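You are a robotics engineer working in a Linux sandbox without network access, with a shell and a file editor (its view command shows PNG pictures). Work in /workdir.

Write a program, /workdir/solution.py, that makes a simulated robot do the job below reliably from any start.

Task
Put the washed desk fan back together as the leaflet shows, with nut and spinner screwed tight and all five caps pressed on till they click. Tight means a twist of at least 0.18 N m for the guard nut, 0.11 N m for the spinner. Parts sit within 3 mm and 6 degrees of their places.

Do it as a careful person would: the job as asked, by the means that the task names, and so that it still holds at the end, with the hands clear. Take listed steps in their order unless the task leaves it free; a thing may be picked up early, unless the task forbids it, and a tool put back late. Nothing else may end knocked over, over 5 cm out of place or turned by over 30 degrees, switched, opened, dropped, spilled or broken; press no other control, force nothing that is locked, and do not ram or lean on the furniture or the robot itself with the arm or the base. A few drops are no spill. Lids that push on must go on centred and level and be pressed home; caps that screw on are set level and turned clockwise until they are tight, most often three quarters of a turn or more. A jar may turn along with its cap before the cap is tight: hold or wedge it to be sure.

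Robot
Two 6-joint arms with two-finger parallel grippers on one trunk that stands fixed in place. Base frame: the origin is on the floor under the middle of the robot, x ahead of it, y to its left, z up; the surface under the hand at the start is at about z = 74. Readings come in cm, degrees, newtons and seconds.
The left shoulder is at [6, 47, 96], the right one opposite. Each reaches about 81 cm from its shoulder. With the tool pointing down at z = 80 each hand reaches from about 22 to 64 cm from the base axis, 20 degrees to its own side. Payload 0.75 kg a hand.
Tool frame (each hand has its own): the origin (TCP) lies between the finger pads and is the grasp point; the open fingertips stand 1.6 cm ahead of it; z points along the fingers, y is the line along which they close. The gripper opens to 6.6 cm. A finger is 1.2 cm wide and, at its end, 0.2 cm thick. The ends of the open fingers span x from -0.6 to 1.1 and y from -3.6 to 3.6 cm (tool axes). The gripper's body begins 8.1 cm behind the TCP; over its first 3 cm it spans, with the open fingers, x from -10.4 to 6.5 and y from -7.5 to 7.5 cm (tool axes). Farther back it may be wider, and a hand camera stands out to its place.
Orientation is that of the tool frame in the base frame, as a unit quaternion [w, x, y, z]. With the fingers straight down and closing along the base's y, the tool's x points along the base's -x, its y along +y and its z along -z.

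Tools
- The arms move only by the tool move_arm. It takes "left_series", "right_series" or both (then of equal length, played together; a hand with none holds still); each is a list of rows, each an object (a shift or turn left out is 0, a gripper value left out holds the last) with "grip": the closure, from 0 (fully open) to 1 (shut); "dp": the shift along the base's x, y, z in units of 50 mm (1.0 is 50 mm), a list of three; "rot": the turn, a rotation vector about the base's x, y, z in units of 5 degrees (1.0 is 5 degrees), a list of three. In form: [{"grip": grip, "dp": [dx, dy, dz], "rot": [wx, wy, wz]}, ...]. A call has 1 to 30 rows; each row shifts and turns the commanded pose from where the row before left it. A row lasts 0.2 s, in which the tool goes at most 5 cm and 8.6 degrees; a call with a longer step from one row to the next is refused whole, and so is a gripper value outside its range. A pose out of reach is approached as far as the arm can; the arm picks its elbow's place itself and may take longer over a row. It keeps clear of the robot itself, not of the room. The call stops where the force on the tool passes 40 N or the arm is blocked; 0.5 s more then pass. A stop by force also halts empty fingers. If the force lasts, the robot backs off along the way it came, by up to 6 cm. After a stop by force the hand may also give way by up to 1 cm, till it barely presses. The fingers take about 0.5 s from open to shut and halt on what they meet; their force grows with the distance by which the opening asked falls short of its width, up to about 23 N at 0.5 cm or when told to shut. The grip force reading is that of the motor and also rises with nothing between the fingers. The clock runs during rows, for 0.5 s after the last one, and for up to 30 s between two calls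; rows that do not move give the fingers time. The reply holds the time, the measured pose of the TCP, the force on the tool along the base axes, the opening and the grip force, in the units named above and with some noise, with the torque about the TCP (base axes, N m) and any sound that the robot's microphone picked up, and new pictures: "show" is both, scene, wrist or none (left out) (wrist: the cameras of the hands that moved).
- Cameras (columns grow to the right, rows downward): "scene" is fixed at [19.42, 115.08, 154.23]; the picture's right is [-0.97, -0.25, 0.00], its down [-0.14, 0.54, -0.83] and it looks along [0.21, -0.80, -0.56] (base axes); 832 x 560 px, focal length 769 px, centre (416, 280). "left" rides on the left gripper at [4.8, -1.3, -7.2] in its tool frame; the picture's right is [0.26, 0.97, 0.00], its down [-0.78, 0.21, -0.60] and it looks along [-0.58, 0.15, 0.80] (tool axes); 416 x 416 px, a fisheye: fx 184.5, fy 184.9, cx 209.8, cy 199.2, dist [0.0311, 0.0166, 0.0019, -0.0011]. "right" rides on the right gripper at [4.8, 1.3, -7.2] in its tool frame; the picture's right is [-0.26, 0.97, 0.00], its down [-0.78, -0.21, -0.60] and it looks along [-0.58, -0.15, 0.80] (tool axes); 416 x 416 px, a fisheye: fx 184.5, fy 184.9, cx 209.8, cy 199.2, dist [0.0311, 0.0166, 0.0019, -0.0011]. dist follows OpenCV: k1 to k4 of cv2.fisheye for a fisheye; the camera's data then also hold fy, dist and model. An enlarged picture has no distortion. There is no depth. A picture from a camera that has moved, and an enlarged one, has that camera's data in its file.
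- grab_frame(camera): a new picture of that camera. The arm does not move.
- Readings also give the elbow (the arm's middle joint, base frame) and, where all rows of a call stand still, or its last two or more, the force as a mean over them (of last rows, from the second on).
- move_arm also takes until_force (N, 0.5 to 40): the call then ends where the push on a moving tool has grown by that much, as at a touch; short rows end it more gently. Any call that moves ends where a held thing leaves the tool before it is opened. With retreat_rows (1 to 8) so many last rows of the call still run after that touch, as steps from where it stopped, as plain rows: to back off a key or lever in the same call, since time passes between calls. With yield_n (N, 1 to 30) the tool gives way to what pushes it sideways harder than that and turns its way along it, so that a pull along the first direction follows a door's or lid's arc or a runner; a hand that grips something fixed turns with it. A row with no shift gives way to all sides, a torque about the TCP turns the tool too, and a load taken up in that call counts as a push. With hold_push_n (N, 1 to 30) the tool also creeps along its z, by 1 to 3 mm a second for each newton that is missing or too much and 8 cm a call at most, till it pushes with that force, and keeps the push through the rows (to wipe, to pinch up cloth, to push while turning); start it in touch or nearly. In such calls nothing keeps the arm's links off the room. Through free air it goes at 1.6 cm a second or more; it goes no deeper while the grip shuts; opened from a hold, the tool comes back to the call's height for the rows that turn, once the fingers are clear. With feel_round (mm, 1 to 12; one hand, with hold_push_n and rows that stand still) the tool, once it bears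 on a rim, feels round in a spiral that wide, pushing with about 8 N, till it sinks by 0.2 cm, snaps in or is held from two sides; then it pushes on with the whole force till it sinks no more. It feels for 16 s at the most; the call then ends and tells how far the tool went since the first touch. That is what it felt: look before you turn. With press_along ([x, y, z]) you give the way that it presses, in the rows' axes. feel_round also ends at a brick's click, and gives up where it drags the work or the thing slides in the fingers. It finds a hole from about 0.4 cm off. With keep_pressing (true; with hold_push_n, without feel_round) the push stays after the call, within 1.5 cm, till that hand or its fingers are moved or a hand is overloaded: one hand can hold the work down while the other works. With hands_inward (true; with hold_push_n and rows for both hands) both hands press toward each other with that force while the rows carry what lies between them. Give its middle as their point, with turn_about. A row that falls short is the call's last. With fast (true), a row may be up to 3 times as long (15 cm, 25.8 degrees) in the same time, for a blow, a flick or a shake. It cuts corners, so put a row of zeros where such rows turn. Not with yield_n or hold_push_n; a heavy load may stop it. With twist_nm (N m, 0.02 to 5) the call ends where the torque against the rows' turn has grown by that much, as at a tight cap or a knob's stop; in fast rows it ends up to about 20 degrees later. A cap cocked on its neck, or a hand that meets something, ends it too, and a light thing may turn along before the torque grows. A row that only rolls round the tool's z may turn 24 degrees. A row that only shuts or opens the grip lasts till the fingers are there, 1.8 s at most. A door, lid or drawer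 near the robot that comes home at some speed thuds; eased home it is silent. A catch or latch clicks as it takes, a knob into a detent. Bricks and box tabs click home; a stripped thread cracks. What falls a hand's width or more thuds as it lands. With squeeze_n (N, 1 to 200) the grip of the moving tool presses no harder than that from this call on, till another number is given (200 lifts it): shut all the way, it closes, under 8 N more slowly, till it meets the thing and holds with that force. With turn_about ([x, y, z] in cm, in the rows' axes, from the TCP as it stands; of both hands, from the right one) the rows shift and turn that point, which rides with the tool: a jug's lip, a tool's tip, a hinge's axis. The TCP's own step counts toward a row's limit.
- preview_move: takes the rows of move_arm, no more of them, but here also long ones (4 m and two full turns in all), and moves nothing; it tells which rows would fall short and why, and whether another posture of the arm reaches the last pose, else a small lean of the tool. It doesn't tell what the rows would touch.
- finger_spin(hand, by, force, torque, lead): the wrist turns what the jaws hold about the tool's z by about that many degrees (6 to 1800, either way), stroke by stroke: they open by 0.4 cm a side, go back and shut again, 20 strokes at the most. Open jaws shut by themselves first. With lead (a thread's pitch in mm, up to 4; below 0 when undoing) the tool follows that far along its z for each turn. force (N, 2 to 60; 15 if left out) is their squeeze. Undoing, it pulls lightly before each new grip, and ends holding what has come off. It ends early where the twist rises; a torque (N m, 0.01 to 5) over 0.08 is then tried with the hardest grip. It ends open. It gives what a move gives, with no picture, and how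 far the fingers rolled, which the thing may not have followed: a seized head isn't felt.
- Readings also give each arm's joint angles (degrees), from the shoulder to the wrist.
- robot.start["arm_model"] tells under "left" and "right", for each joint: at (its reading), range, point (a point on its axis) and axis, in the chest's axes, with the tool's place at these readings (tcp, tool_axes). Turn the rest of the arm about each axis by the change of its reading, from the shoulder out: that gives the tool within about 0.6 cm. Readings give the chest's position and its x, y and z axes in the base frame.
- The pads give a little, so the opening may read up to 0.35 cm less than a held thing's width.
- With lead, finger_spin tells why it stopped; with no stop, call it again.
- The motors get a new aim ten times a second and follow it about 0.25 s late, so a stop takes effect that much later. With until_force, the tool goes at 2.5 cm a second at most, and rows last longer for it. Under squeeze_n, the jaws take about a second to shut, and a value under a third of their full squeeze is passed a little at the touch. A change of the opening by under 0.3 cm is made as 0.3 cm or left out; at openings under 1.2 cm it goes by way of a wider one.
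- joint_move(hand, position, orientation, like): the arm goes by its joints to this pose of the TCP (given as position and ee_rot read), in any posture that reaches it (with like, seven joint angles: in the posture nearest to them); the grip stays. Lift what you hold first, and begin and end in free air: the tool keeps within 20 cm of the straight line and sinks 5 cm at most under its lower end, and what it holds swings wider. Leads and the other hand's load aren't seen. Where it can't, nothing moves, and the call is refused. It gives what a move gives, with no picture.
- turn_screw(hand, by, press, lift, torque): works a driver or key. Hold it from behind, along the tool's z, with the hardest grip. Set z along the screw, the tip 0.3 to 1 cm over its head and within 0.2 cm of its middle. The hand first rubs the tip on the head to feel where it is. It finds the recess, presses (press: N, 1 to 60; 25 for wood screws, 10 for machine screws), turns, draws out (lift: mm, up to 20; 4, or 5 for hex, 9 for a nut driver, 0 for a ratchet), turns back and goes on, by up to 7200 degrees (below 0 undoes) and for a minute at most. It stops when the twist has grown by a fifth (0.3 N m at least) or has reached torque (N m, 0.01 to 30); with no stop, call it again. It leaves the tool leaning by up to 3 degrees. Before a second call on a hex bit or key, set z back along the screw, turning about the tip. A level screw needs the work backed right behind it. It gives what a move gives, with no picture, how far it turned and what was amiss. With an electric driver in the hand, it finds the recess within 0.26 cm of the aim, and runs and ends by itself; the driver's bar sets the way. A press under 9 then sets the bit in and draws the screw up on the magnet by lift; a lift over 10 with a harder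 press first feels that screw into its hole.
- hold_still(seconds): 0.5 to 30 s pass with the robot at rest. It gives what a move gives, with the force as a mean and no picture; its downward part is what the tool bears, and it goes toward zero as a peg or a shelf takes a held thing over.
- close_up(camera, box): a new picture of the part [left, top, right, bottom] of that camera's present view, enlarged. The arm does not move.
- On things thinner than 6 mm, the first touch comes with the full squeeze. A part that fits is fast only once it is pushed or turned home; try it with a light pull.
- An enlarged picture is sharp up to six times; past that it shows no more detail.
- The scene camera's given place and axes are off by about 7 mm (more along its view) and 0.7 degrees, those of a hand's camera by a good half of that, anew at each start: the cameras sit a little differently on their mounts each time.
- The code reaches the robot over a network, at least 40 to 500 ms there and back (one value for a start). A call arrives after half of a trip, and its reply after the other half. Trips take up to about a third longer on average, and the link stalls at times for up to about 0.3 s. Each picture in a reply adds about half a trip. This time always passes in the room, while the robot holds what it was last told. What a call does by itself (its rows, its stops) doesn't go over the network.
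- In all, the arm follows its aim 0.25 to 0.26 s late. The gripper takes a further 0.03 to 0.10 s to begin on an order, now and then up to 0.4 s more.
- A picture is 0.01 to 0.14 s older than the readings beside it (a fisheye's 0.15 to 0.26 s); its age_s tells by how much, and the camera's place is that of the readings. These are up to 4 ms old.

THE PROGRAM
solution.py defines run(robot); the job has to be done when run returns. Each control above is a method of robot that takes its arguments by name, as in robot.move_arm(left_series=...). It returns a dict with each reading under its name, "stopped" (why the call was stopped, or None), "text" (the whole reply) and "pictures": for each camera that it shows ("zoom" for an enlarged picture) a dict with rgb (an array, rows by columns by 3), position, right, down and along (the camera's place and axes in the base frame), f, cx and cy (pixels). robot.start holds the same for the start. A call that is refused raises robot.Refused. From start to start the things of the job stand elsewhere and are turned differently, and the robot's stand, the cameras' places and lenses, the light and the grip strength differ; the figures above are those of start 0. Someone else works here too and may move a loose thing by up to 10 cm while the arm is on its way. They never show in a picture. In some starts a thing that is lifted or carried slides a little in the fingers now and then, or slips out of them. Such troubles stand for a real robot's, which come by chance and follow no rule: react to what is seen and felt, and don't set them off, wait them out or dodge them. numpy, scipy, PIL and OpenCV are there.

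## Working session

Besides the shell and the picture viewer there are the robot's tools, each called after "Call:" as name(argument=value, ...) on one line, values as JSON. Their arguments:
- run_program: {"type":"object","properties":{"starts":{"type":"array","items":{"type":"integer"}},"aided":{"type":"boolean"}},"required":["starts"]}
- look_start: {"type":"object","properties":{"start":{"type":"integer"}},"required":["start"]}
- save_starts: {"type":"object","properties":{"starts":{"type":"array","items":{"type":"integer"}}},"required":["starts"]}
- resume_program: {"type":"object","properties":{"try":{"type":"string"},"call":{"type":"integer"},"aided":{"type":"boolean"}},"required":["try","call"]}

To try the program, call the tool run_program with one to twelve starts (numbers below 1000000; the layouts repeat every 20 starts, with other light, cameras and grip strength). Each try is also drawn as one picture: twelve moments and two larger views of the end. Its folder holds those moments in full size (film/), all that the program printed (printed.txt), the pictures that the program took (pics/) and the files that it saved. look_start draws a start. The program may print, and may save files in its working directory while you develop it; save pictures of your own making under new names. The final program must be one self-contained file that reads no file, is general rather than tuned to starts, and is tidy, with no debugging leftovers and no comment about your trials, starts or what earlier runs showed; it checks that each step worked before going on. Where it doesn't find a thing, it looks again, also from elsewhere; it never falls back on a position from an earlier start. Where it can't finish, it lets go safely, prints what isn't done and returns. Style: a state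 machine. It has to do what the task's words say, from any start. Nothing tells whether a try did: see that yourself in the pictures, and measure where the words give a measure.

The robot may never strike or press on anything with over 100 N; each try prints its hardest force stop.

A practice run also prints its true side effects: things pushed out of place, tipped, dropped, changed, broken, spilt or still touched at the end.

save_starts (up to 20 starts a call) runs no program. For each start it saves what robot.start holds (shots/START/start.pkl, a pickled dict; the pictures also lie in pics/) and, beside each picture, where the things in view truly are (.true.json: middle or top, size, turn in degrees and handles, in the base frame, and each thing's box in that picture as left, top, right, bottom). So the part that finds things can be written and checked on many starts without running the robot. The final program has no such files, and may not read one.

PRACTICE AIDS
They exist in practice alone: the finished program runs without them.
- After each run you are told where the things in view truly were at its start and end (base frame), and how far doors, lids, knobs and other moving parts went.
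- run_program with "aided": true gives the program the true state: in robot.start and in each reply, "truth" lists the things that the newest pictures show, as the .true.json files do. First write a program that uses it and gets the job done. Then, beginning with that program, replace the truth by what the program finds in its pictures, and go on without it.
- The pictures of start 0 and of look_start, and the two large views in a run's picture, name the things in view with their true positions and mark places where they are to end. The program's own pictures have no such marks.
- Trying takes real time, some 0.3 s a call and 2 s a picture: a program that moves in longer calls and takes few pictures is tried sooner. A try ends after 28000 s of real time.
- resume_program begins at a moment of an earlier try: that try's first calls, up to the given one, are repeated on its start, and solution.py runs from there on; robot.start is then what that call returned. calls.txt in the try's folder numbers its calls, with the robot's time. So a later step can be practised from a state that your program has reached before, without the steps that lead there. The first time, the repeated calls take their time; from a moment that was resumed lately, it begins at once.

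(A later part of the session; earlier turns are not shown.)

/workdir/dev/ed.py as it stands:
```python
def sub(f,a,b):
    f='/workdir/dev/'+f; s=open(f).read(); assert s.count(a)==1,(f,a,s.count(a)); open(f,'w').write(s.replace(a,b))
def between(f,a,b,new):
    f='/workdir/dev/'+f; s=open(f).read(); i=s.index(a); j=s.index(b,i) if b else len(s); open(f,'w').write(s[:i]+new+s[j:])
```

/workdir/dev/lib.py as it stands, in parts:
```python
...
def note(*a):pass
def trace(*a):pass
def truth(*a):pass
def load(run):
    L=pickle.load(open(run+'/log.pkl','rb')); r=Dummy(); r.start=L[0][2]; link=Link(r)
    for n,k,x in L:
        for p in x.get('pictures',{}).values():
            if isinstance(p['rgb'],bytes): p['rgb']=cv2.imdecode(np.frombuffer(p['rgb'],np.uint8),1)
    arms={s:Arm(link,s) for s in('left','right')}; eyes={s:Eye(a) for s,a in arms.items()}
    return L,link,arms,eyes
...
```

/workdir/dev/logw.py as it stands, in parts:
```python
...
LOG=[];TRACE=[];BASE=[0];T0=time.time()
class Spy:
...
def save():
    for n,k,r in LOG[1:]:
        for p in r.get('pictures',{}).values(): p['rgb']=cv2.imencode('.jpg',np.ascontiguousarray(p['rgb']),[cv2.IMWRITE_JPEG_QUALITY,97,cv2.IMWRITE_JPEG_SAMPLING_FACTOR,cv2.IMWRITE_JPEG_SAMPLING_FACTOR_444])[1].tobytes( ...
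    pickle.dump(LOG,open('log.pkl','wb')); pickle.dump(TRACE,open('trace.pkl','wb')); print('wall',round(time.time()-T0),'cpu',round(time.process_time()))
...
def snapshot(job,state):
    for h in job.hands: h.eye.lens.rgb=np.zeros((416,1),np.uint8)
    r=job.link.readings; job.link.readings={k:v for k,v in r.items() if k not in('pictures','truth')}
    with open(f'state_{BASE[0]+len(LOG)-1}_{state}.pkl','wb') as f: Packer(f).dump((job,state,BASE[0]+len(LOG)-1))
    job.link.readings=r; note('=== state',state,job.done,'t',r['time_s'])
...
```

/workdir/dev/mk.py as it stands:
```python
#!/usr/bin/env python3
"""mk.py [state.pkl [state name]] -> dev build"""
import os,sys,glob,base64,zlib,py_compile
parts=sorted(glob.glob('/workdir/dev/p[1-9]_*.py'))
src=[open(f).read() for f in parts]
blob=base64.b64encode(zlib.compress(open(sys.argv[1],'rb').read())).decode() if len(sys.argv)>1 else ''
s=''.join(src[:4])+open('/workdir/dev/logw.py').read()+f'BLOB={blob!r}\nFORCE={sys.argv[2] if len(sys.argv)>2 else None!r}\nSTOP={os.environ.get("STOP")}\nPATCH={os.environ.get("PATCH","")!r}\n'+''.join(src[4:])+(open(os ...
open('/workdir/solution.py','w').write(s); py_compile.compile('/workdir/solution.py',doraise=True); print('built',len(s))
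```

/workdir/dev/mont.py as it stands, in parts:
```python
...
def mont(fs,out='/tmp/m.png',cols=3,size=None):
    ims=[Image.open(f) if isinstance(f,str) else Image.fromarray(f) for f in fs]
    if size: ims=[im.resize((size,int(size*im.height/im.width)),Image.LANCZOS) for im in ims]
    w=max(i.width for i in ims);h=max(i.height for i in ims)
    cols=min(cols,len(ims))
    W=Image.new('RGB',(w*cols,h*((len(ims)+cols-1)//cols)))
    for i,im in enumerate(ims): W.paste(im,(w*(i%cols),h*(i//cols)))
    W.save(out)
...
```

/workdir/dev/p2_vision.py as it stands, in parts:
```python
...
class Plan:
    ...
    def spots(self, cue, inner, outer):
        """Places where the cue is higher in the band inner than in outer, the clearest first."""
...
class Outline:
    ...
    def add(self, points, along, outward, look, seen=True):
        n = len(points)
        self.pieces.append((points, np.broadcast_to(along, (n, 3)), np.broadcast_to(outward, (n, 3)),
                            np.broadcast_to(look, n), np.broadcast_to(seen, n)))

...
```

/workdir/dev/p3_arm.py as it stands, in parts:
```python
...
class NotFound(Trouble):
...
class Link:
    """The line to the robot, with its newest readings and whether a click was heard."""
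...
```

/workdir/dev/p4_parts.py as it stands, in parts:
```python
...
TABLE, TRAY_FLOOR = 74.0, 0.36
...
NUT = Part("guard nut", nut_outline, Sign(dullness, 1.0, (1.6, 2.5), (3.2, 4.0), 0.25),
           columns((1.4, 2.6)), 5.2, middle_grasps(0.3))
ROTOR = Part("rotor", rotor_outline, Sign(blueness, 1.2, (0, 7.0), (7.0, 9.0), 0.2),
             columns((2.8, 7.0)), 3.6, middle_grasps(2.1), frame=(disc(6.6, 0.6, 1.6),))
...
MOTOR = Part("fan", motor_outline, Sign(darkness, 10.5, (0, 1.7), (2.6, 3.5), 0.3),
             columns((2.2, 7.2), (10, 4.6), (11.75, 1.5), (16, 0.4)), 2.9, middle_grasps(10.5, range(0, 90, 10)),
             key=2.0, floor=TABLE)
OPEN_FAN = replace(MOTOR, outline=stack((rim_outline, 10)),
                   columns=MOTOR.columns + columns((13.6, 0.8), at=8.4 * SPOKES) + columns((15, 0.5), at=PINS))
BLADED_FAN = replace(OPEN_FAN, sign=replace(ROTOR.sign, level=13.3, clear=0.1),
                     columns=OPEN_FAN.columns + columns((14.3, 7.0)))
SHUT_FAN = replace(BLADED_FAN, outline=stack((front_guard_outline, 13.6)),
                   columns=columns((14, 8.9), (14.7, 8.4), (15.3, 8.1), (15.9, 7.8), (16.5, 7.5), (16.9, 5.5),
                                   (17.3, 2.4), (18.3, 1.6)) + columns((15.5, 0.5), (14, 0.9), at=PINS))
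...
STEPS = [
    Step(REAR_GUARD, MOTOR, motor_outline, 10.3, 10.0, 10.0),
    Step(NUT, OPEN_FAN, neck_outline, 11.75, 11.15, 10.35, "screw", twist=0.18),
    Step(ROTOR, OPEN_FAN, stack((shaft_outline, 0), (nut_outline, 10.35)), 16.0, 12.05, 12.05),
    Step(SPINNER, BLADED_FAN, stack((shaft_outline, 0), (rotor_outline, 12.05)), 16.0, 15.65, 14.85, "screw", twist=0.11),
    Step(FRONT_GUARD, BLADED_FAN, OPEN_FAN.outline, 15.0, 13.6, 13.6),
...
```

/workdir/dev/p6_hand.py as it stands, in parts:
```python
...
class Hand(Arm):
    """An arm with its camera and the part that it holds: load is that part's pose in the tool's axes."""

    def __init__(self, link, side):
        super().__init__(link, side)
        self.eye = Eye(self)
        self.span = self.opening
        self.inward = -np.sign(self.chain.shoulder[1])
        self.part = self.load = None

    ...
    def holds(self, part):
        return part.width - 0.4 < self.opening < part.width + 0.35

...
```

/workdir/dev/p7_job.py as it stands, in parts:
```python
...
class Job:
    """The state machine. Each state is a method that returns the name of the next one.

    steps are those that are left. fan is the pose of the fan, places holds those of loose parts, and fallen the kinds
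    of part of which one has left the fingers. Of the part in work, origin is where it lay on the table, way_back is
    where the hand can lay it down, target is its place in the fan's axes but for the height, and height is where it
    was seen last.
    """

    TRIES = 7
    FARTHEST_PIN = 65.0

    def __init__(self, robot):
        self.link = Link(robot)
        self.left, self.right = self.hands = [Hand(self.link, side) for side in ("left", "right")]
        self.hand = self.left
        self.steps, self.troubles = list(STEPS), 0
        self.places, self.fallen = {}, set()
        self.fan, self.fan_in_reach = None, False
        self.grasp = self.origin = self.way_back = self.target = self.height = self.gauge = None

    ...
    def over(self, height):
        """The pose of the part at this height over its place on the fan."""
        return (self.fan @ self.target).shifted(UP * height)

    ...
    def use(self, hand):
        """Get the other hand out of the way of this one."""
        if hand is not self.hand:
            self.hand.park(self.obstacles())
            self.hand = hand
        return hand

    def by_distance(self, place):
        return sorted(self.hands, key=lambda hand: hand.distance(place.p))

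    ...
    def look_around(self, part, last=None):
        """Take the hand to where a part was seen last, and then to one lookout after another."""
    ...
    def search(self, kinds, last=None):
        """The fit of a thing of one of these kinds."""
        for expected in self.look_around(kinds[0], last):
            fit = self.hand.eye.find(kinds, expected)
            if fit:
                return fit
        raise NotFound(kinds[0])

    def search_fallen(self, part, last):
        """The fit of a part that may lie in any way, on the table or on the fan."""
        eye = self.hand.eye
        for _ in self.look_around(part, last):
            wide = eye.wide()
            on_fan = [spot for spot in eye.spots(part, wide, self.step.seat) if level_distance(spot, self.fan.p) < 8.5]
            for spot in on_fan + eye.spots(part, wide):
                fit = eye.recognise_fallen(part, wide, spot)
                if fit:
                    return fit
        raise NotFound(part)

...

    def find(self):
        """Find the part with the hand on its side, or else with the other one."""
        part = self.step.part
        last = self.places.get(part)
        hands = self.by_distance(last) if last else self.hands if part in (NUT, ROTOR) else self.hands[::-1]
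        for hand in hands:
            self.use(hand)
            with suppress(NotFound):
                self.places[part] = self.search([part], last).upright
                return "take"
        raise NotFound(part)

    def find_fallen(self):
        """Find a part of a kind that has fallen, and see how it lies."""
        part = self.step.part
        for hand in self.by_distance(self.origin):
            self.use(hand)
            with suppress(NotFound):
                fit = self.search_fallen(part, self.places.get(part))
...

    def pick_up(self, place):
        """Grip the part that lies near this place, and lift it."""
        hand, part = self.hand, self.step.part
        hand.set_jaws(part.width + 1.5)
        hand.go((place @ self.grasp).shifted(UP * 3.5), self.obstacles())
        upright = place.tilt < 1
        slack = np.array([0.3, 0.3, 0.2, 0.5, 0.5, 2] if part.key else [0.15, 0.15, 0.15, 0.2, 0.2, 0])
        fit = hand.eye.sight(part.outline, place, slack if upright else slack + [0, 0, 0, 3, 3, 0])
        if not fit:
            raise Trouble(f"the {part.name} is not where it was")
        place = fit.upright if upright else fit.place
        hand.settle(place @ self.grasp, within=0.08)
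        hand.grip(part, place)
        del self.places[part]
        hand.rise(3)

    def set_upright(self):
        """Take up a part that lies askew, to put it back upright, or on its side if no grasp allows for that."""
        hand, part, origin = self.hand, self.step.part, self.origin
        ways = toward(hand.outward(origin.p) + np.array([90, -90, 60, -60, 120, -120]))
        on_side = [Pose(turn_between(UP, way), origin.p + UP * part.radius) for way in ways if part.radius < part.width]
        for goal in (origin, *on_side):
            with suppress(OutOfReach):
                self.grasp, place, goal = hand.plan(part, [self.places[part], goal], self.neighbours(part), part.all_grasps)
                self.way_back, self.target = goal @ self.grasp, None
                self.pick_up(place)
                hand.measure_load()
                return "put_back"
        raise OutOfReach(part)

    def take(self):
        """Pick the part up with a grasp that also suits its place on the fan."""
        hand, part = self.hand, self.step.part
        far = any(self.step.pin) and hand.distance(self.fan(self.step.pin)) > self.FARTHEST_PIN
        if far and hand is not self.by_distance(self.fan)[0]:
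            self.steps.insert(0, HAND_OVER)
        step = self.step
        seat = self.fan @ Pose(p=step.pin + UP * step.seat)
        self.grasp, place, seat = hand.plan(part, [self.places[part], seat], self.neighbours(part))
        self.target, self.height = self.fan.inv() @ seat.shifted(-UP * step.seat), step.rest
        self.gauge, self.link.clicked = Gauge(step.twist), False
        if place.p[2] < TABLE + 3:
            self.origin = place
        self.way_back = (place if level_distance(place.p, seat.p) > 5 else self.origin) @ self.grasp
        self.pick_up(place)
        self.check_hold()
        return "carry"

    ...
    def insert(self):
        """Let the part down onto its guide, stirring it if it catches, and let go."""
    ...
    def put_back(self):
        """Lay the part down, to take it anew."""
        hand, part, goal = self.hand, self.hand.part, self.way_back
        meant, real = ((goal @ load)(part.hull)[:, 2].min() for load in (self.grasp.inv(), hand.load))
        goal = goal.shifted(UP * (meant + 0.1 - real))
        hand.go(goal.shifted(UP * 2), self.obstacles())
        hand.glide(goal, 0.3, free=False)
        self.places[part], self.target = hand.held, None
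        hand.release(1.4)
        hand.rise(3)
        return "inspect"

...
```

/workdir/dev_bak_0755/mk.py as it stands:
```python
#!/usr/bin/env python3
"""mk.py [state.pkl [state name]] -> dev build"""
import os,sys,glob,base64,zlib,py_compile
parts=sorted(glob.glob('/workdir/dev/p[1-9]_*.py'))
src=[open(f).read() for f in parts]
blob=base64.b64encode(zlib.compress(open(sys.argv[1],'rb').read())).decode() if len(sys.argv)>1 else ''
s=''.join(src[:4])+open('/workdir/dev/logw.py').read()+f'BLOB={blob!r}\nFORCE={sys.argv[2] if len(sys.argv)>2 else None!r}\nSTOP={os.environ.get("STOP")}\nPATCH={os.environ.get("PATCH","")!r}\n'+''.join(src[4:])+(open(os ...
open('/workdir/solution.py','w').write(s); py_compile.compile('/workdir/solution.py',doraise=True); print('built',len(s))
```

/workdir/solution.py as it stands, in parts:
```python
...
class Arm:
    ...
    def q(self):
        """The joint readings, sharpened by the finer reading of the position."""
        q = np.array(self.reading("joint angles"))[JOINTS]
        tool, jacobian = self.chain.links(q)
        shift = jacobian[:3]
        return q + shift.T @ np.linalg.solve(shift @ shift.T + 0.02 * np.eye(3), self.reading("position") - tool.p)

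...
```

```bash
cd /workdir/dev && cat > /tmp/e.py <<'E'
import sys; sys.path.insert(0,'/workdir/dev')
from ed import *
between('p7_job.py','    def find(self):','    def pick_up(self','''    def find(self):
        """Find the part with the hand on its side, or else with the other one, and see how it lies."""
        part = self.step.part
        last, fallen = self.places.get(part), part in self.fallen
        hands = self.by_distance(last) if last else self.hands if part in (NUT, ROTOR) else self.hands[::-1]
        for hand in hands:
            if fallen and not hand.origin:
                continue
            self.use(hand)
            with suppress(NotFound):
                fit = self.search_fallen(part, last) if fallen else self.search([part], last)
                truth(part)  #dev
                askew = fallen and (fit.place.tilt > 6 or fit.place.p[2] > TABLE + 3)
                self.places[part] = fit.place if askew else fit.upright
                return "set_upright" if askew else "take"
        raise NotFound(part)

''')
sub('p7_job.py','''            for spot in on_fan + eye.spots(part, wide):''','''            for spot in on_fan + eye.spots(part, wide) + ([expected.p] if expected else []):''')
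sub('p7_job.py','''        for _ in self.look_around(part, last):
            wide''','''        for expected in self.look_around(part, last):
            wide''')
sub('p7_job.py','self.hand, self.step.part, self.origin','self.hand, self.step.part, self.hand.origin')
sub('p7_job.py','            self.origin = place','            hand.origin = place')
sub('p7_job.py','else self.origin) @ self.grasp','else hand.origin) @ self.grasp')
sub('p7_job.py','self.grasp = self.origin = self.way_back','self.grasp = self.way_back')
sub('p7_job.py','''        self.places[part], self.target = hand.held, None
''','''        self.places[part], self.target = hand.held, None
        self.fallen.add(part)
''')
between('p7_job.py','    steps are those that are left.','    """\n\n    TRIES','''    steps are those that are left. fan is the pose of the fan, places holds those of loose parts, and fallen the kinds
    of part of which one may have fallen over. Of the part in work, way_back is where the hand can lay it down,
    target is its place in the fan's axes but for the height, and height is where it was seen last.
''')
sub('p6_hand.py','''    """An arm with its camera and the part that it holds: load is that part's pose in the tool's axes."""''','''    """An arm with its camera and the part that it holds.

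    load is that part's pose in the tool's axes, and origin the spot on the table that the hand has cleared last.
    """''')
sub('p6_hand.py','''        self.inward = -np.sign(self.chain.shoulder[1])
        self.part = self.load = None''','''        self.inward = -np.sign(self.chain.shoulder[1])
        self.part = self.load = self.origin = None''')
E
python3 /tmp/e.py; cat > exp_drop.py <<'E'

DROP=[None]
_call=Link.call
def call(self,control,**k):
    key=next((n for n in k if n.endswith('_series')),None)
    if DROP[0] and key and sys._getframe(3).f_code.co_name=='travel':
        rows=k[key]; n=max(1,int(DROP[0]*(len(rows)-4))); DROP[0]=None
        side=key.split('_')[0]; rows[n]['grip']=max(0,1-(self.readings[side+'_opening']+1.0)/6.6); k[key]=rows[:n+2]
        r=_call(self,control,**k); return {**r,'stopped':'DROPPED'}
    return _call(self,control,**k)
Link.call=call
import sys
def run(robot):
    rnd=np.random.default_rng(int(robot.start['pictures']['scene']['rgb'].astype(int).sum()))
    job=Job(Spy(robot)); job.TRIES=4
    def go(state,until):
        while state!='done' and not until(state):
            snapshot(job,state)
            try: state=getattr(job,state)()
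            except Trouble as t: state=job.after(t)
        return state
    try:
        go('survey',lambda s:s=='find'); kind=MOTOR; S=list(STEPS)
        for i in ORDER:
            step=replace(S[i],fan=kind); 
            if i==2: step.guide=shaft_outline
            after={0:OPEN_FAN,2:BLADED_FAN,4:SHUT_FAN}.get(i) if kind is S[i].fan else None
            STEPS.append(step); job.steps=[step]; job.troubles=0; job.target=None
            if go('find',lambda s:s=='carry')=='done': continue
            DROP[0]=f=rnd.uniform(*FRAC); c0=len(LOG)
            s=go('carry',lambda s:s=='take')
            note('RESULT',step.part.name,f,'from',c0,s,job.troubles)
            if s=='take' and after and go('take',lambda s:s=='proceed')=='proceed': kind=after
    except Exception: traceback.print_exc()
    save()
def print(*a,_p=print,**k):
    if 'file' in k: _p(*a,**k)
ORDER=[0,1,2,3,4,5,6,7,9]; FRAC=(.3,.75)
E
EXP=exp_drop.py ./mk.py
```

```text
built 94005
```

Call:
run_program(starts=[1,4,8,13], aided=true)

```text
start 1: the program ran to its end; ended at 1626 s after 810 calls; force stops 0; side effects: none; picture: runs/028_start1/film.png
truly, at the start (base frame, cm): fan motor middle [48.7, 4.8, 82.0], turned -97.0 degrees; rear guard middle [55.2, 28.8, 76.9], turned -89.0 degrees; fan rotor middle [38.1, 34.2, 75.8], turned -89.0 degrees; front guard middle [57.3, -19.8, 76.7], turned -92.0 degrees; guard nut middle [40.3, 21.9, 75.1], turned -89.0 degrees; spinner middle [43.6, -12.7, 75.2], turned -92.0 degrees; centre cap middle [37.1, -13.5, 75.1], turned -92.0 degrees; locking cap middle [43.3, -20.7, 75.1], turned -92.0 degrees; locking cap middle [43.0, -26.7, 75.1], turned -92.0 degrees; locking cap middle [37.3, -20.5, 75.1], turned -92.0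 degrees; locking cap middle [37.0, -26.5, 75.1], turned -92.0 degrees; guard tray middle [49.7, -21.5, 74.7], turned -92.0 degrees; rotor tray middle [47.6, 31.1, 74.7], turned -89.0 degrees
truly, at the end (base frame, cm): fan motor middle [36.4, 0.4, 82.0], turned -122.0 degrees; rear guard middle [50.1, 5.3, 76.5], turned -78.0 degrees; fan rotor middle [37.6, 35.5, 75.8], turned 125.0 degrees; front guard middle [51.2, -15.1, 77.3], turned -64.0 degrees; guard nut middle [40.8, 25.8, 75.1], turned -85.0 degrees; spinner middle [43.2, -4.7, 75.4], turned -131.0 degrees; centre cap middle [37.0, -13.3, 75.1], turned -38.0 degrees; locking cap middle [43.1, -20.8, 75.1], turned -95.0 degrees; locking cap middle [36.2, -17.4, 75.1], turned 36.0 degrees; locking cap middle [33.5, -18.6, 75.2], turned -56.0 degrees; locking cap middle [40.3, -11.9, 75.2], turned 95.0 degrees; guard tray middle [49.8, -21.1, 74.7], turned -93.0 degrees; rotor tray middle [47.6, 31.1, 74.7], turned -89.0 degrees

start 4: the program ran to its end; ended at 1837 s after 974 calls; force stops 0; side effects: fan cover on the floor; picture: runs/028_start4/film.png
truly, at the start (base frame, cm): fan motor middle [48.4, 6.6, 82.0], turned -93.0 degrees; rear guard middle [56.2, 29.2, 76.9], turned -87.0 degrees; fan rotor middle [38.9, 34.2, 75.8], turned -87.0 degrees; front guard middle [55.0, -20.0, 76.7], turned -86.0 degrees; guard nut middle [41.5, 22.0, 75.1], turned -87.0 degrees; spinner middle [40.5, -14.6, 75.2], turned -86.0 degrees; centre cap middle [34.1, -16.1, 75.1], turned -86.0 degrees; locking cap middle [41.1, -22.6, 75.1], turned -86.0 degrees; locking cap middle [41.5, -28.6, 75.1], turned -86.0 degrees; locking cap middle [35.1, -23.0, 75.1], turned -86.0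 degrees; locking cap middle [35.6, -29.0, 75.1], turned -86.0 degrees; rotor tray middle [48.6, 31.3, 74.7], turned -87.0 degrees; guard tray middle [47.6, -22.6, 74.7], turned -86.0 degrees
truly, at the end (base frame, cm): fan motor middle [36.4, -1.9, 82.0], turned -118.0 degrees; rear guard middle [36.5, -1.9, 86.5], turned -121.0 degrees; fan rotor middle [36.5, -2.5, 87.5], turned -89.0 degrees; front guard middle [36.4, -1.9, 89.9], turned 59.0 degrees; guard nut middle [39.5, 7.3, 74.7], turned -117.0 degrees; spinner middle [48.0, -13.5, 75.2], turned 82.0 degrees; locking cap middle [39.1, 34.9, 75.1], turned 145.0 degrees; locking cap middle [41.6, -28.6, 75.1], turned -86.0 degrees; locking cap middle [35.2, -23.1, 75.1], turned -86.0 degrees; locking cap middle [35.6, -29.1, 75.1], turned -86.0 degrees; rotor tray middle [48.6, 31.3, 74.7], turned -87.0 degrees; polish tin middle [40.0, -70.0, 75.6], turned -90.0 degrees; steel wool box middle [49.0, -69.0, 76.0], turned -93.0 degrees; guard tray middle [47.8, -22.7, 74.7], turned -86.0 degrees; orange cloth middle [71.3, -52.0, 76.6], its own corners [[78.7, -55.7, 74.3], [70.4, -47.3, 74.3], [61.6, -46.5, 74.3], [71.2, -64.4, 74.3]], 28% lying open

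start 8: the program ran to its end; ended at 2112 s after 958 calls; force stops 0; side effects: none; picture: runs/028_start8/film.png
truly, at the start (base frame, cm): fan motor middle [43.2, 2.3, 82.0], turned -91.0 degrees; rear guard middle [51.3, 24.5, 76.9], turned -92.0 degrees; fan rotor middle [34.5, 30.9, 75.8], turned -92.0 degrees; front guard middle [51.3, -22.7, 76.7], turned -88.0 degrees; guard nut middle [36.1, 18.5, 75.1], turned -92.0 degrees; spinner middle [37.1, -16.7, 75.2], turned -88.0 degrees; centre cap middle [30.6, -18.0, 75.1], turned -88.0 degrees; locking cap middle [37.4, -24.7, 75.1], turned -88.0 degrees; locking cap middle [37.6, -30.7, 75.1], turned -88.0 degrees; locking cap middle [31.4, -25.0, 75.1], turned -88.0 degrees; locking cap middle [31.6, -31.0, 75.1], turned -88.0 degrees; rotor tray middle [43.9, 27.2, 74.7], turned -92.0 degrees; guard tray middle [43.9, -25.0, 74.7], turned -88.0 degrees
truly, at the end (base frame, cm): fan motor middle [32.8, -2.6, 82.0], turned -121.0 degrees; rear guard middle [32.8, -2.6, 86.5], turned -122.0 degrees; fan rotor middle [42.4, 13.6, 76.8], turned -85.0 degrees; front guard middle [49.3, -19.6, 77.3], turned -80.0 degrees; guard nut middle [36.2, 18.4, 75.1], turned 132.0 degrees; spinner middle [30.3, -15.2, 75.2], turned -10.0 degrees; centre cap middle [32.4, -7.4, 85.3], turned 94.0 degrees; locking cap middle [41.7, -6.2, 74.7], turned -8.0 degrees; locking cap middle [37.6, -30.7, 75.1], turned -4.0 degrees; locking cap middle [31.4, -25.0, 75.1], turned -88.0 degrees; locking cap middle [31.6, -31.0, 75.1], turned -88.0 degrees; rotor tray middle [43.9, 27.2, 74.7], turned -92.0 degrees; guard tray middle [43.9, -25.0, 74.7], turned -88.0 degrees; steel wool box middle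 [44.0, -74.0, 76.0], turned -93.0 degrees; polish tin middle [35.0, -75.0, 75.6], turned -90.0 degrees; orange cloth middle [66.3, -57.0, 76.6], its own corners [[73.7, -60.7, 74.3], [65.4, -52.3, 74.3], [56.6, -51.5, 74.3], [66.2, -69.4, 74.3]], 28% lying open

start 13: the program ran to its end; ended at 2350 s after 1044 calls; force stops 0; side effects: none; picture: runs/028_start13/film.png
truly, at the start (base frame, cm): fan motor middle [54.0, 0.2, 82.0], turned -72.0 degrees; rear guard middle [61.2, 23.3, 76.9], turned -93.0 degrees; fan rotor middle [44.5, 29.9, 75.8], turned -93.0 degrees; front guard middle [62.3, -22.9, 76.7], turned -90.0 degrees; guard nut middle [45.9, 17.5, 75.1], turned -93.0 degrees; spinner middle [48.2, -16.5, 75.2], turned -90.0 degrees; centre cap middle [41.7, -17.6, 75.1], turned -90.0 degrees; locking cap middle [48.3, -24.5, 75.1], turned -90.0 degrees; locking cap middle [48.3, -30.5, 75.1], turned -90.0 degrees; locking cap middle [42.3, -24.6, 75.1], turned -90.0 degrees; locking cap middle [42.3, -30.6, 75.1], turned -90.0 degrees
truly, at the end (base frame, cm): fan motor middle [41.7, -3.0, 82.0], turned -37.0 degrees; rear guard middle [42.3, -2.7, 86.7], turned 159.0 degrees; fan rotor middle [41.7, -2.4, 87.5], turned 92.0 degrees; front guard middle [42.7, -2.6, 90.2], turned 69.0 degrees; guard nut middle [45.2, 11.0, 75.4], turned 88.0 degrees; spinner middle [40.0, -5.6, 85.8], turned 150.0 degrees; centre cap middle [43.1, -20.2, 75.1], turned -117.0 degrees; locking cap middle [35.1, -28.1, 74.7], turned -160.0 degrees; locking cap middle [48.3, -30.5, 75.1], turned -89.0 degrees; locking cap middle [42.2, -24.5, 75.1], turned -89.0 degrees; locking cap middle [42.3, -30.4, 75.1], turned -89.0 degrees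; rotor tray middle [53.9, 26.1, 74.7], turned -93.0 degrees; guard tray middle [54.7, -24.9, 74.7], turned -90.0 degrees; polish tin middle [45.0, -75.0, 75.6], turned -90.0 degrees; steel wool box middle [54.0, -74.0, 76.0], turned -93.0 degrees
```

```bash
cd /workdir && cat > dev/drops.py <<'E'
#!/usr/bin/env python3
import sys,re
for run in sys.argv[1:]:
    print('##',run); on=False; out=[]; tr=[]
    for l in open(run+'/notes.txt'):
        l=l.rstrip(); c=l.split(']')[0][1:]; r=l.split(']',1)[1].strip()
        if 'Trouble' in r:
            if 'DROPPED' in r: on=c; out=[]
            else: out.append(f'{c}:{r[8:60]}')
        elif r.startswith('truth') and on==c and 'motor' not in r: out.append(re.sub(r'truth .*? (\[.*?\]) \S+ (\d+) .*',r'\1 tilt \2',r))
        elif 'state set_upright' in r: out.append(c+':up')
        elif 'RESULT' in r: print(r[7:],'|',' ; '.join(out)); out=[]
E
chmod +x dev/drops.py; dev/drops.py runs/028*
```

```text
## runs/028_start1
rear guard 0.72 from 122 done 4 | 141:up ; 141:the rear guard is out of reach ; 158:up ; 158:the rear guard is out of reach ; 174:up ; 174:the rear guard is out of reach
guard nut 0.35 from 192 take 1 | 
rotor 0.7 from 226 take 3 | 244:up ; 272:up ; 302:up ; 330:up ; 330:the rotor is out of reach ; 344:up ; 344:the rotor is out of reach ; 358:up
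spinner 0.62 from 412 done 4 | 431:up ; 431:the spinner is out of reach ; 449:up ; 449:the spinner is out of reach ; 465:up ; 465:the spinner is out of reach
front guard 0.48 from 486 take 1 | 
locking cap 0.6 from 523 take 1 | 
locking cap 0.7 from 558 take 1 | 
locking cap 0.73 from 631 take 3 | 
centre cap 0.33 from 666 take 1 | 683:up ; 714:up ; 747:up ; 778:up
## runs/028_start13
rear guard 0.32 from 122 take 2 | 
guard nut 0.31 from 208 done 4 | 225:up ; 225:the guard nut is out of reach ; 241:up ; 241:the guard nut is out of reach ; 257:up ; 257:the guard nut is out of reach
rotor 0.44 from 277 take 2 | 295:up ; 295:the rotor is out of reach
spinner 0.74 from 374 done 4 | 392:up ; 397:the spinner is not where it was ; 414:up ; 420:the spinner is not where it was ; 435:up ; 439:the spinner is not where it was
front guard 0.7 from 490 take 2 | 509:up
locking cap 0.35 from 607 take 1 | 
locking cap 0.41 from 642 take 1 | 660:up ; 688:up ; 716:up ; 744:up ; 772:up ; 800:up ; 828:up ; 855:up ; 883:up
locking cap 0.68 from 934 take 1 | 
centre cap 0.57 from 969 done 4 | 986:up ; 997:the jaws did not close on the centre cap ; 1013:up ; 1019:the centre cap is not where it was ; 1034:up ; 1040:the centre cap is not where it was
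## runs/028_start4
rear guard 0.61 from 121 take 1 | 
guard nut 0.61 from 206 done 4 | 223:up ; 223:the guard nut is out of reach ; 239:up ; 239:the guard nut is out of reach ; 255:up ; 255:the guard nut is out of reach
rotor 0.6 from 274 take 2 | 292:up ; 319:up ; 346:up ; 373:up ; 403:up ; 403:the rotor is out of reach ; 417:up
spinner 0.31 from 507 done 4 | 525:up ; 525:the spinner is out of reach ; 540:up ; 546:the spinner is not where it was ; 561:up ; 565:the spinner is not where it was
front guard 0.67 from 586 take 1 | 625:up
locking cap 0.69 from 722 take 1 | 
locking cap 0.71 from 758 take 1 | 776:up
locking cap 0.72 from 830 take 1 | 850:up
centre cap 0.49 from 899 done 4 | 916:up ; 924:the jaws did not close on the centre cap ; 940:up ; 947:the jaws did not close on the centre cap ; 963:up ; 970:the jaws did not close on the centre cap
## runs/028_start8
rear guard 0.49 from 146 take 2 | 166:up
guard nut 0.63 from 259 take 1 | 276:up ; 306:up
rotor 0.65 from 350 done 4 | 368:up ; 368:the rotor is out of reach ; 383:up ; 383:the rotor is out of reach ; 398:up ; 398:the rotor is out of reach
spinner 0.47 from 421 done 4 | 439:up ; 442:the right arm fell short ; 460:up ; 465:the spinner is not where it was ; 480:up ; 488:the jaws did not close on the spinner
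front guard 0.35 from 512 take 1 | 
locking cap 0.49 from 547 take 1 | 565:up
locking cap 0.65 from 611 take 1 | 
locking cap 0.53 from 652 take 2 | 670:up ; 675:the locking cap is not where it was ; 690:up ; 719:up
centre cap 0.74 from 771 done 4 | 859:the centre cap is not to be found ; 888:up ; 888:the centre cap is out of reach ; 955:up ; 955:the centre cap is out of reach
```

```bash
cd /workdir && cat > dev/drops.py <<'E'
#!/usr/bin/env python3
import sys,re
for run in sys.argv[1:]:
    print('##',run); out=[]; fit=''; tr=[]
    for l in open(run+'/notes.txt'):
        l=l.rstrip(); c=l.split(']')[0][1:]; r=l.split(']',1)[1].strip()
        if 'Trouble' in r:
            if 'DROPPED' in r: out=[]
            else: out.append(' '.join(r.split()[-3:]))
        elif r.startswith('fit'):
            m=re.match(r'fit \S+ (\S+) \S+ \[(.*?)\].*tilt (\S+)',r); p=[float(x) for x in m[2].split()]; fit=f'{m[1]}/{float(m[3]):.0f}'; tr=[]
        elif r.startswith('truth') and 'motor' not in r:
            m=re.match(r'truth .*? (\[.*?\]) \S+ (\d+)',r); q=eval(m[1]); tr.append((abs(q[0]-p[0])+abs(q[1]-p[1]),m[2],q[2]))
        elif 'state set_upright' in r or 'RESULT' in r:
            t=min(tr) if tr and min(tr)[0]<6 else (0,'?',''); out.append(f'{c}:{fit}({t[1]})')
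            if 'RESULT' in r: print(r[7:],'|',' '.join(out)); out=[]
E
dev/drops.py runs/028*; cat > /tmp/a.py <<'E'
import sys,pickle,cv2,numpy as np
sys.path.insert(0,'/workdir/dev'); from mont import mont
ims=[]
for a in sys.argv[2:]:
    s,cs=a.split(':'); T=pickle.load(open(f'/workdir/runs/{sys.argv[1]}_start{s}/trace.pkl','rb'))
    for c in map(int,cs.split(',')):
        t=[t for t in T if t[0]<=c][-1]; im=cv2.imdecode(np.frombuffer(t[3],np.uint8),1)[...,::-1].copy(); im=cv2.resize(im,(624,624)); cv2.putText(im,s,(570,25),0,.8,(255,255,0),2); ims.append(im)
cols=3 if len(ims)<=6 else 4 if len(ims)<=12 else 5
mont(ims,cols=cols,size=1560//cols)
E
cp /tmp/a.py dev/trs.py; python3 dev/trs.py 028 1:141,244,272,330,431,683,714 13:225,392,397,660,688,986 4:223,525,546,916 8:368,439,675
```

```text
## runs/028_start1
rear guard 0.72 from 122 done 4 | 141:0.57/180(?) out of reach 158:0.56/37(?) out of reach 174:0.57/180(?) out of reach 177:0.57/180(?)
guard nut 0.35 from 192 take 1 | 209:0.92/1(0)
rotor 0.7 from 226 take 3 | 244:0.81/16(16) 272:0.88/8(0) 302:0.85/8(0) 330:0.83/160(0) out of reach 344:0.98/164(0) out of reach 358:0.9/7(0) 384:0.84/5(0)
spinner 0.62 from 412 done 4 | 431:0.67/46(?) out of reach 449:0.89/32(?) out of reach 465:0.66/25(?) out of reach 468:0.66/25(?)
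front guard 0.48 from 486 take 1 | 505:0.9/3(3)
locking cap 0.6 from 523 take 1 | 541:1.0/1(?)
locking cap 0.7 from 558 take 1 | 576:0.84/0(?)
locking cap 0.73 from 631 take 3 | 649:0.89/0(?)
centre cap 0.33 from 666 take 1 | 683:0.93/152(152) 714:0.76/86(86) 747:0.72/89(90) 778:0.8/8(0) 810:0.81/0(0)
## runs/028_start13
rear guard 0.32 from 122 take 2 | 145:0.89/0(0)
guard nut 0.31 from 208 done 4 | 225:0.77/116(?) out of reach 241:0.69/125(?) out of reach 257:0.81/126(?) out of reach 261:0.81/126(?)
rotor 0.44 from 277 take 2 | 295:0.92/171(0) out of reach 310:0.84/4(0)
spinner 0.74 from 374 done 4 | 392:0.69/70(?) where it was 414:0.72/43(5) where it was 435:0.66/48(?) where it was 442:0.48/44(?)
front guard 0.7 from 490 take 2 | 509:0.69/56(56) 540:0.87/0(0)
locking cap 0.35 from 607 take 1 | 625:0.89/0(?)
locking cap 0.41 from 642 take 1 | 660:0.91/135(134) 688:0.68/86(87) 716:0.68/92(87) 744:0.66/87(87) 772:0.75/93(90) 800:0.68/92(87) 828:0.81/93(90) 855:0.7/86(87) 883:0.65/86(87) 918:0.84/0(?)
locking cap 0.68 from 934 take 1 | 952:0.89/0(?)
centre cap 0.57 from 969 done 4 | 986:0.64/104(?) the centre cap 1013:0.79/93(?) where it was 1034:0.8/92(?) where it was 1044:0.37/114(?)
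## runs/028_start4
rear guard 0.61 from 121 take 1 | 141:0.9/0(0)
guard nut 0.61 from 206 done 4 | 223:0.76/113(?) out of reach 239:0.74/119(?) out of reach 255:0.79/114(?) out of reach 259:0.79/114(?)
rotor 0.6 from 274 take 2 | 292:0.95/10(8) 319:0.89/8(0) 346:0.84/8(0) 373:0.85/9(0) 403:0.99/161(0) out of reach 417:0.86/7(0) 444:0.83/5(0)
spinner 0.31 from 507 done 4 | 525:0.81/13(13) out of reach 540:0.64/43(?) where it was 561:0.66/32(?) where it was 568:0.46/8(?)
front guard 0.67 from 586 take 1 | 625:0.76/60(61) 659:0.88/5(5)
locking cap 0.69 from 722 take 1 | 740:0.85/0(?)
locking cap 0.71 from 758 take 1 | 776:0.85/87(87) 810:0.81/0(?)
locking cap 0.72 from 830 take 1 | 850:0.85/87(87) 880:0.84/0(?)
centre cap 0.49 from 899 done 4 | 916:0.78/76(?) the centre cap 940:0.78/82(?) the centre cap 963:0.81/73(?) the centre cap 974:0.69/81(?)
## runs/028_start8
rear guard 0.49 from 146 take 2 | 166:0.89/9(9) 196:0.92/0(0)
guard nut 0.63 from 259 take 1 | 276:0.83/17(162) 306:0.88/10(180) 332:0.87/5(180)
rotor 0.65 from 350 done 4 | 368:0.96/167(0) out of reach 383:0.93/166(0) out of reach 398:0.93/166(0) out of reach 401:0.93/166(0)
spinner 0.47 from 421 done 4 | 439:0.62/66(?) arm fell short 460:0.62/151(?) where it was 480:0.65/79(?) on the spinner 493:0.74/92(?)
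front guard 0.35 from 512 take 1 | 531:0.91/3(3)
locking cap 0.49 from 547 take 1 | 565:0.99/7(?) 595:0.83/0(?)
locking cap 0.65 from 611 take 1 | 635:0.95/3(?)
locking cap 0.53 from 652 take 2 | 670:0.68/81(87) where it was 690:0.83/85(87) 719:0.65/93(87) 750:0.85/0(?)
centre cap 0.74 from 771 done 4 | to be found 888:0.63/80(?) out of reach 955:0.76/121(?) out of reach 958:0.76/121(?)
```

View /tmp/m.png

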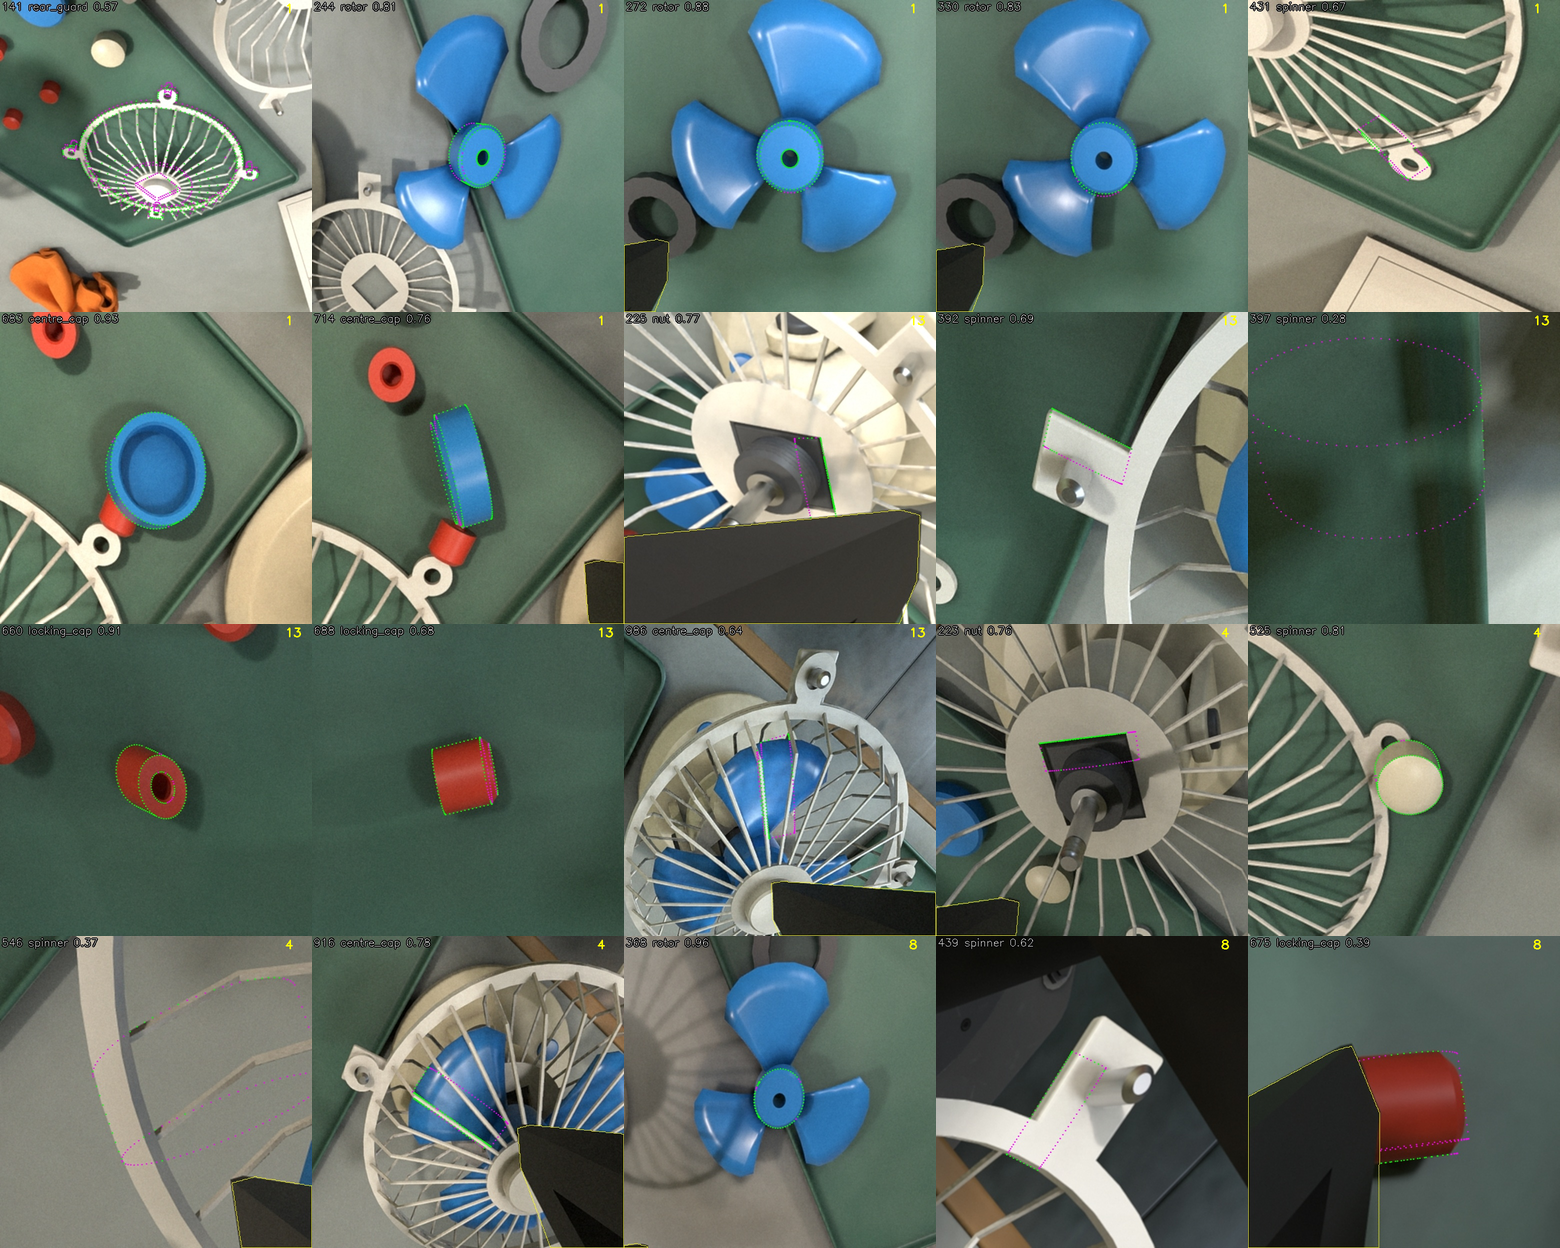

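```bash
cd /workdir && grep -h "plan" runs/028_start13/notes.txt | grep -E "^\[(660|688|716|883)\]" | sed 's/array//g' | cut -c1-200; grep -h "plan" runs/028_start1/notes.txt | grep -E "^\[(683|714|747)\]" | sed 's/array//g'| cut -c1-200;  grep -h "plan" runs/028_start4/notes.txt | grep -E "^\[(776|850|525)\]" | sed 's/array//g'| cut -c1-200 | head -4; grep -h "plan spinner" runs/02[46]*/notes.txt -H | awk '{print $1,$5}' | sort -k2 -n | tail -3; for s in 1 4 8 13; do grep -A3 DROPPED runs/028_start$s/notes.txt | grep truth | grep -v motor | sed 's/.*truth //' | tr '\n' ';'; echo; done
```

```text
[660]    plan locking cap lean 180.0 strain [5.6 inf] stretch [51.89 63.6 ] [([-40.,  80., 101.]), ([180., 105., 180.])] gaps [  0.52 -14.53]
[660]    plan locking cap lean 126.0 strain [1.61 2.64] stretch [42.69 49.59] [([ 11.,  34., -83.]), ([39., 66., 55.])] gaps [0.99 0.85]
[688]    plan locking cap lean 42.0 strain [37.52  3.18] stretch [43.76 50.47] [([-68.,  57., 174.]), ([43., 71., 51.])] gaps [0.12 0.74]
[688]    plan locking cap lean 96.0 strain [1.42 1.48] stretch [47.98 47.99] [([12., 54., 78.]), ([ 8., 53., 83.])] gaps [0.92 1.02]
[716]    plan locking cap lean 48.0 strain [33.61 37.52] stretch [42.68 51.13] [([-77.,  57., 175.]), ([47., 75., 48.])] gaps [-0.06  0.04]
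[716]    plan locking cap lean 102.0 strain [1.47 1.46] stretch [45.2  48.12] [([15., 41., 76.]), ([15., 54., 76.])] gaps [0.68 0.97]
[883]    plan locking cap lean 42.0 strain [19.06  3.18] stretch [42.31 50.47] [([-77.,  56., 175.]), ([43., 71., 51.])] gaps [-0.01  0.74]
[683]    plan centre cap lean 180.0 strain [2.25  inf] stretch [42.58 62.21] [([-43.,  37., -34.]), ([180., 105., 180.])] gaps [  0.49 -14.73]
[683]    plan centre cap lean 132.0 strain [39.37 35.73] stretch [45.06 37.75] [([40., 47., 39.]), ([  92.,   55., -175.])] gaps [-0.32  0.14]
[683]    plan centre cap lean 132.0 strain [8.75 6.74] stretch [51.65 41.54] [([  17.,   71., -139.]), ([-69.,  53.,  -7.])] gaps [0.23 0.75]
[714]    plan centre cap lean 60.0 strain [ 7.35 33.02] stretch [39.42 41.37] [([63., 37., 13.]), ([-80.,  61., 147.])] gaps [0.1  0.18]
[714]    plan centre cap lean 96.0 strain [1.48 1.46] stretch [41.76 45.27] [([-19.,  34., -71.]), ([ 8., 48., 82.])] gaps [1.12 0.88]
[747]    plan centre cap lean 54.0 strain [ 5.01 10.64] stretch [40.4  41.13] [([-68.,  46.,  -7.]), ([-76.,  55., 142.])] gaps [0.97 0.5 ]
[525]    plan spinner lean 18.0 strain [308.94  15.99] stretch [56.01 43.36] [([-24.,  72.,  74.]), ([ 24.,  35., -70.])] gaps [-1.16  0.44]
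[525]    plan spinner lean 72.0 strain [639.45 124.23] stretch [39.12 32.86] [([-142.,   45.,  153.]), ([-137.,   48.,   67.])] gaps [-1.73 -0.51]
[525]    plan spinner lean 72.0 strain [639.45   1.99] stretch [39.12 42.42] [([-142.,   45.,  153.]), ([38., 35., 47.])] gaps [-1.73  0.73]
[525]    plan spinner lean 72.0 strain [ 639.45 2781.37] stretch [39.12 40.79] [([-142.,   45.,  153.]), ([-88.,  56.,  46.])] gaps [-1.73 -3.72]
runs/026_start96/notes.txt:[404] 34.0
runs/024_start67/notes.txt:[388] 38.0
runs/024_start60/notes.txt:[446] 46.0
rear guard [47.9, 5.6, 78.9] -100.0 26 [71.3, 86.6];guard nut [40.8, 25.9, 75.1] -85.0 0 [74.4, 75.7];fan rotor [44.2, 18.3, 76.8] -70.0 16 [73.0, 80.5];spinner [43.2, -4.7, 75.4] -131.0 85 [73.5, 77.3];front guard [51.0, -15.4, 77.3] -63.0 3 [74.3, 80.4];locking cap [35.3, -16.6, 75.1] 30.0 180 [74.4, 75.9];locking cap [36.1, -17.7, 75.1] 37.0 180 [74.4, 75.9];locking cap [33.4, -19.2, 75.2] -56.0 90 [74.2, 76.3];locking cap [36.2, -17.4, 75.1] 36.0 180 [74.4, 75.9];locking cap [33.5, -18.6, 75.2] -56.0 87 [74.1, 76.4];centre cap [37.9, -11.5, 75.9] -114.0 152 [74.0, 77.8];
rear guard [46.3, 8.4, 76.5] -116.0 0 [74.0, 79.0];guard nut [39.4, 6.9, 74.7] -115.0 0 [74.0, 75.4];fan rotor [42.7, 21.0, 76.1] -143.0 8 [73.6, 78.5];spinner [48.3, -12.3, 75.5] 94.0 13 [74.3, 76.7];front guard [42.8, -12.3, 83.3] -74.0 61 [73.2, 93.3];locking cap [40.7, -20.9, 75.6] 171.0 88 [74.5, 76.8];locking cap [54.3, 15.2, 76.7] -81.0 133 [75.3, 78.1];centre cap [17.2, -40.1, 56.8] 84.0 76 [53.9, 59.7];
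rear guard [48.1, 16.7, 77.5] -104.0 9 [73.4, 81.6];guard nut [34.0, 0.2, 86.0] 89.0 162 [84.3, 87.8];fan rotor [42.4, 13.6, 76.8] -85.0 0 [75.4, 78.2];spinner [30.3, -14.8, 75.5] -17.0 146 [74.1, 77.0];front guard [49.3, -19.6, 77.3] -80.0 3 [74.3, 80.2];locking cap [40.7, -31.0, 75.2] -20.0 87 [74.1, 76.4];centre cap [32.4, -7.4, 85.3] 94.0 172 [84.3, 86.3];
rear guard [58.8, 24.5, 76.9] -88.0 0 [74.4, 79.4];guard nut [45.2, 11.0, 75.4] 88.0 162 [74.0, 76.9];fan rotor [42.1, 22.4, 75.8] -109.0 0 [74.4, 77.2];spinner [42.8, -5.9, 85.2] -144.0 4 [84.3, 86.2];front guard [46.8, -16.0, 83.0] -56.0 56 [73.4, 92.6];locking cap [47.7, -25.8, 75.4] 93.0 135 [74.2, 76.6];locking cap [34.9, -28.8, 75.0] -163.0 151 [73.7, 76.2];centre cap [43.1, -20.2, 75.1] -117.0 0 [74.4, 75.7];
```

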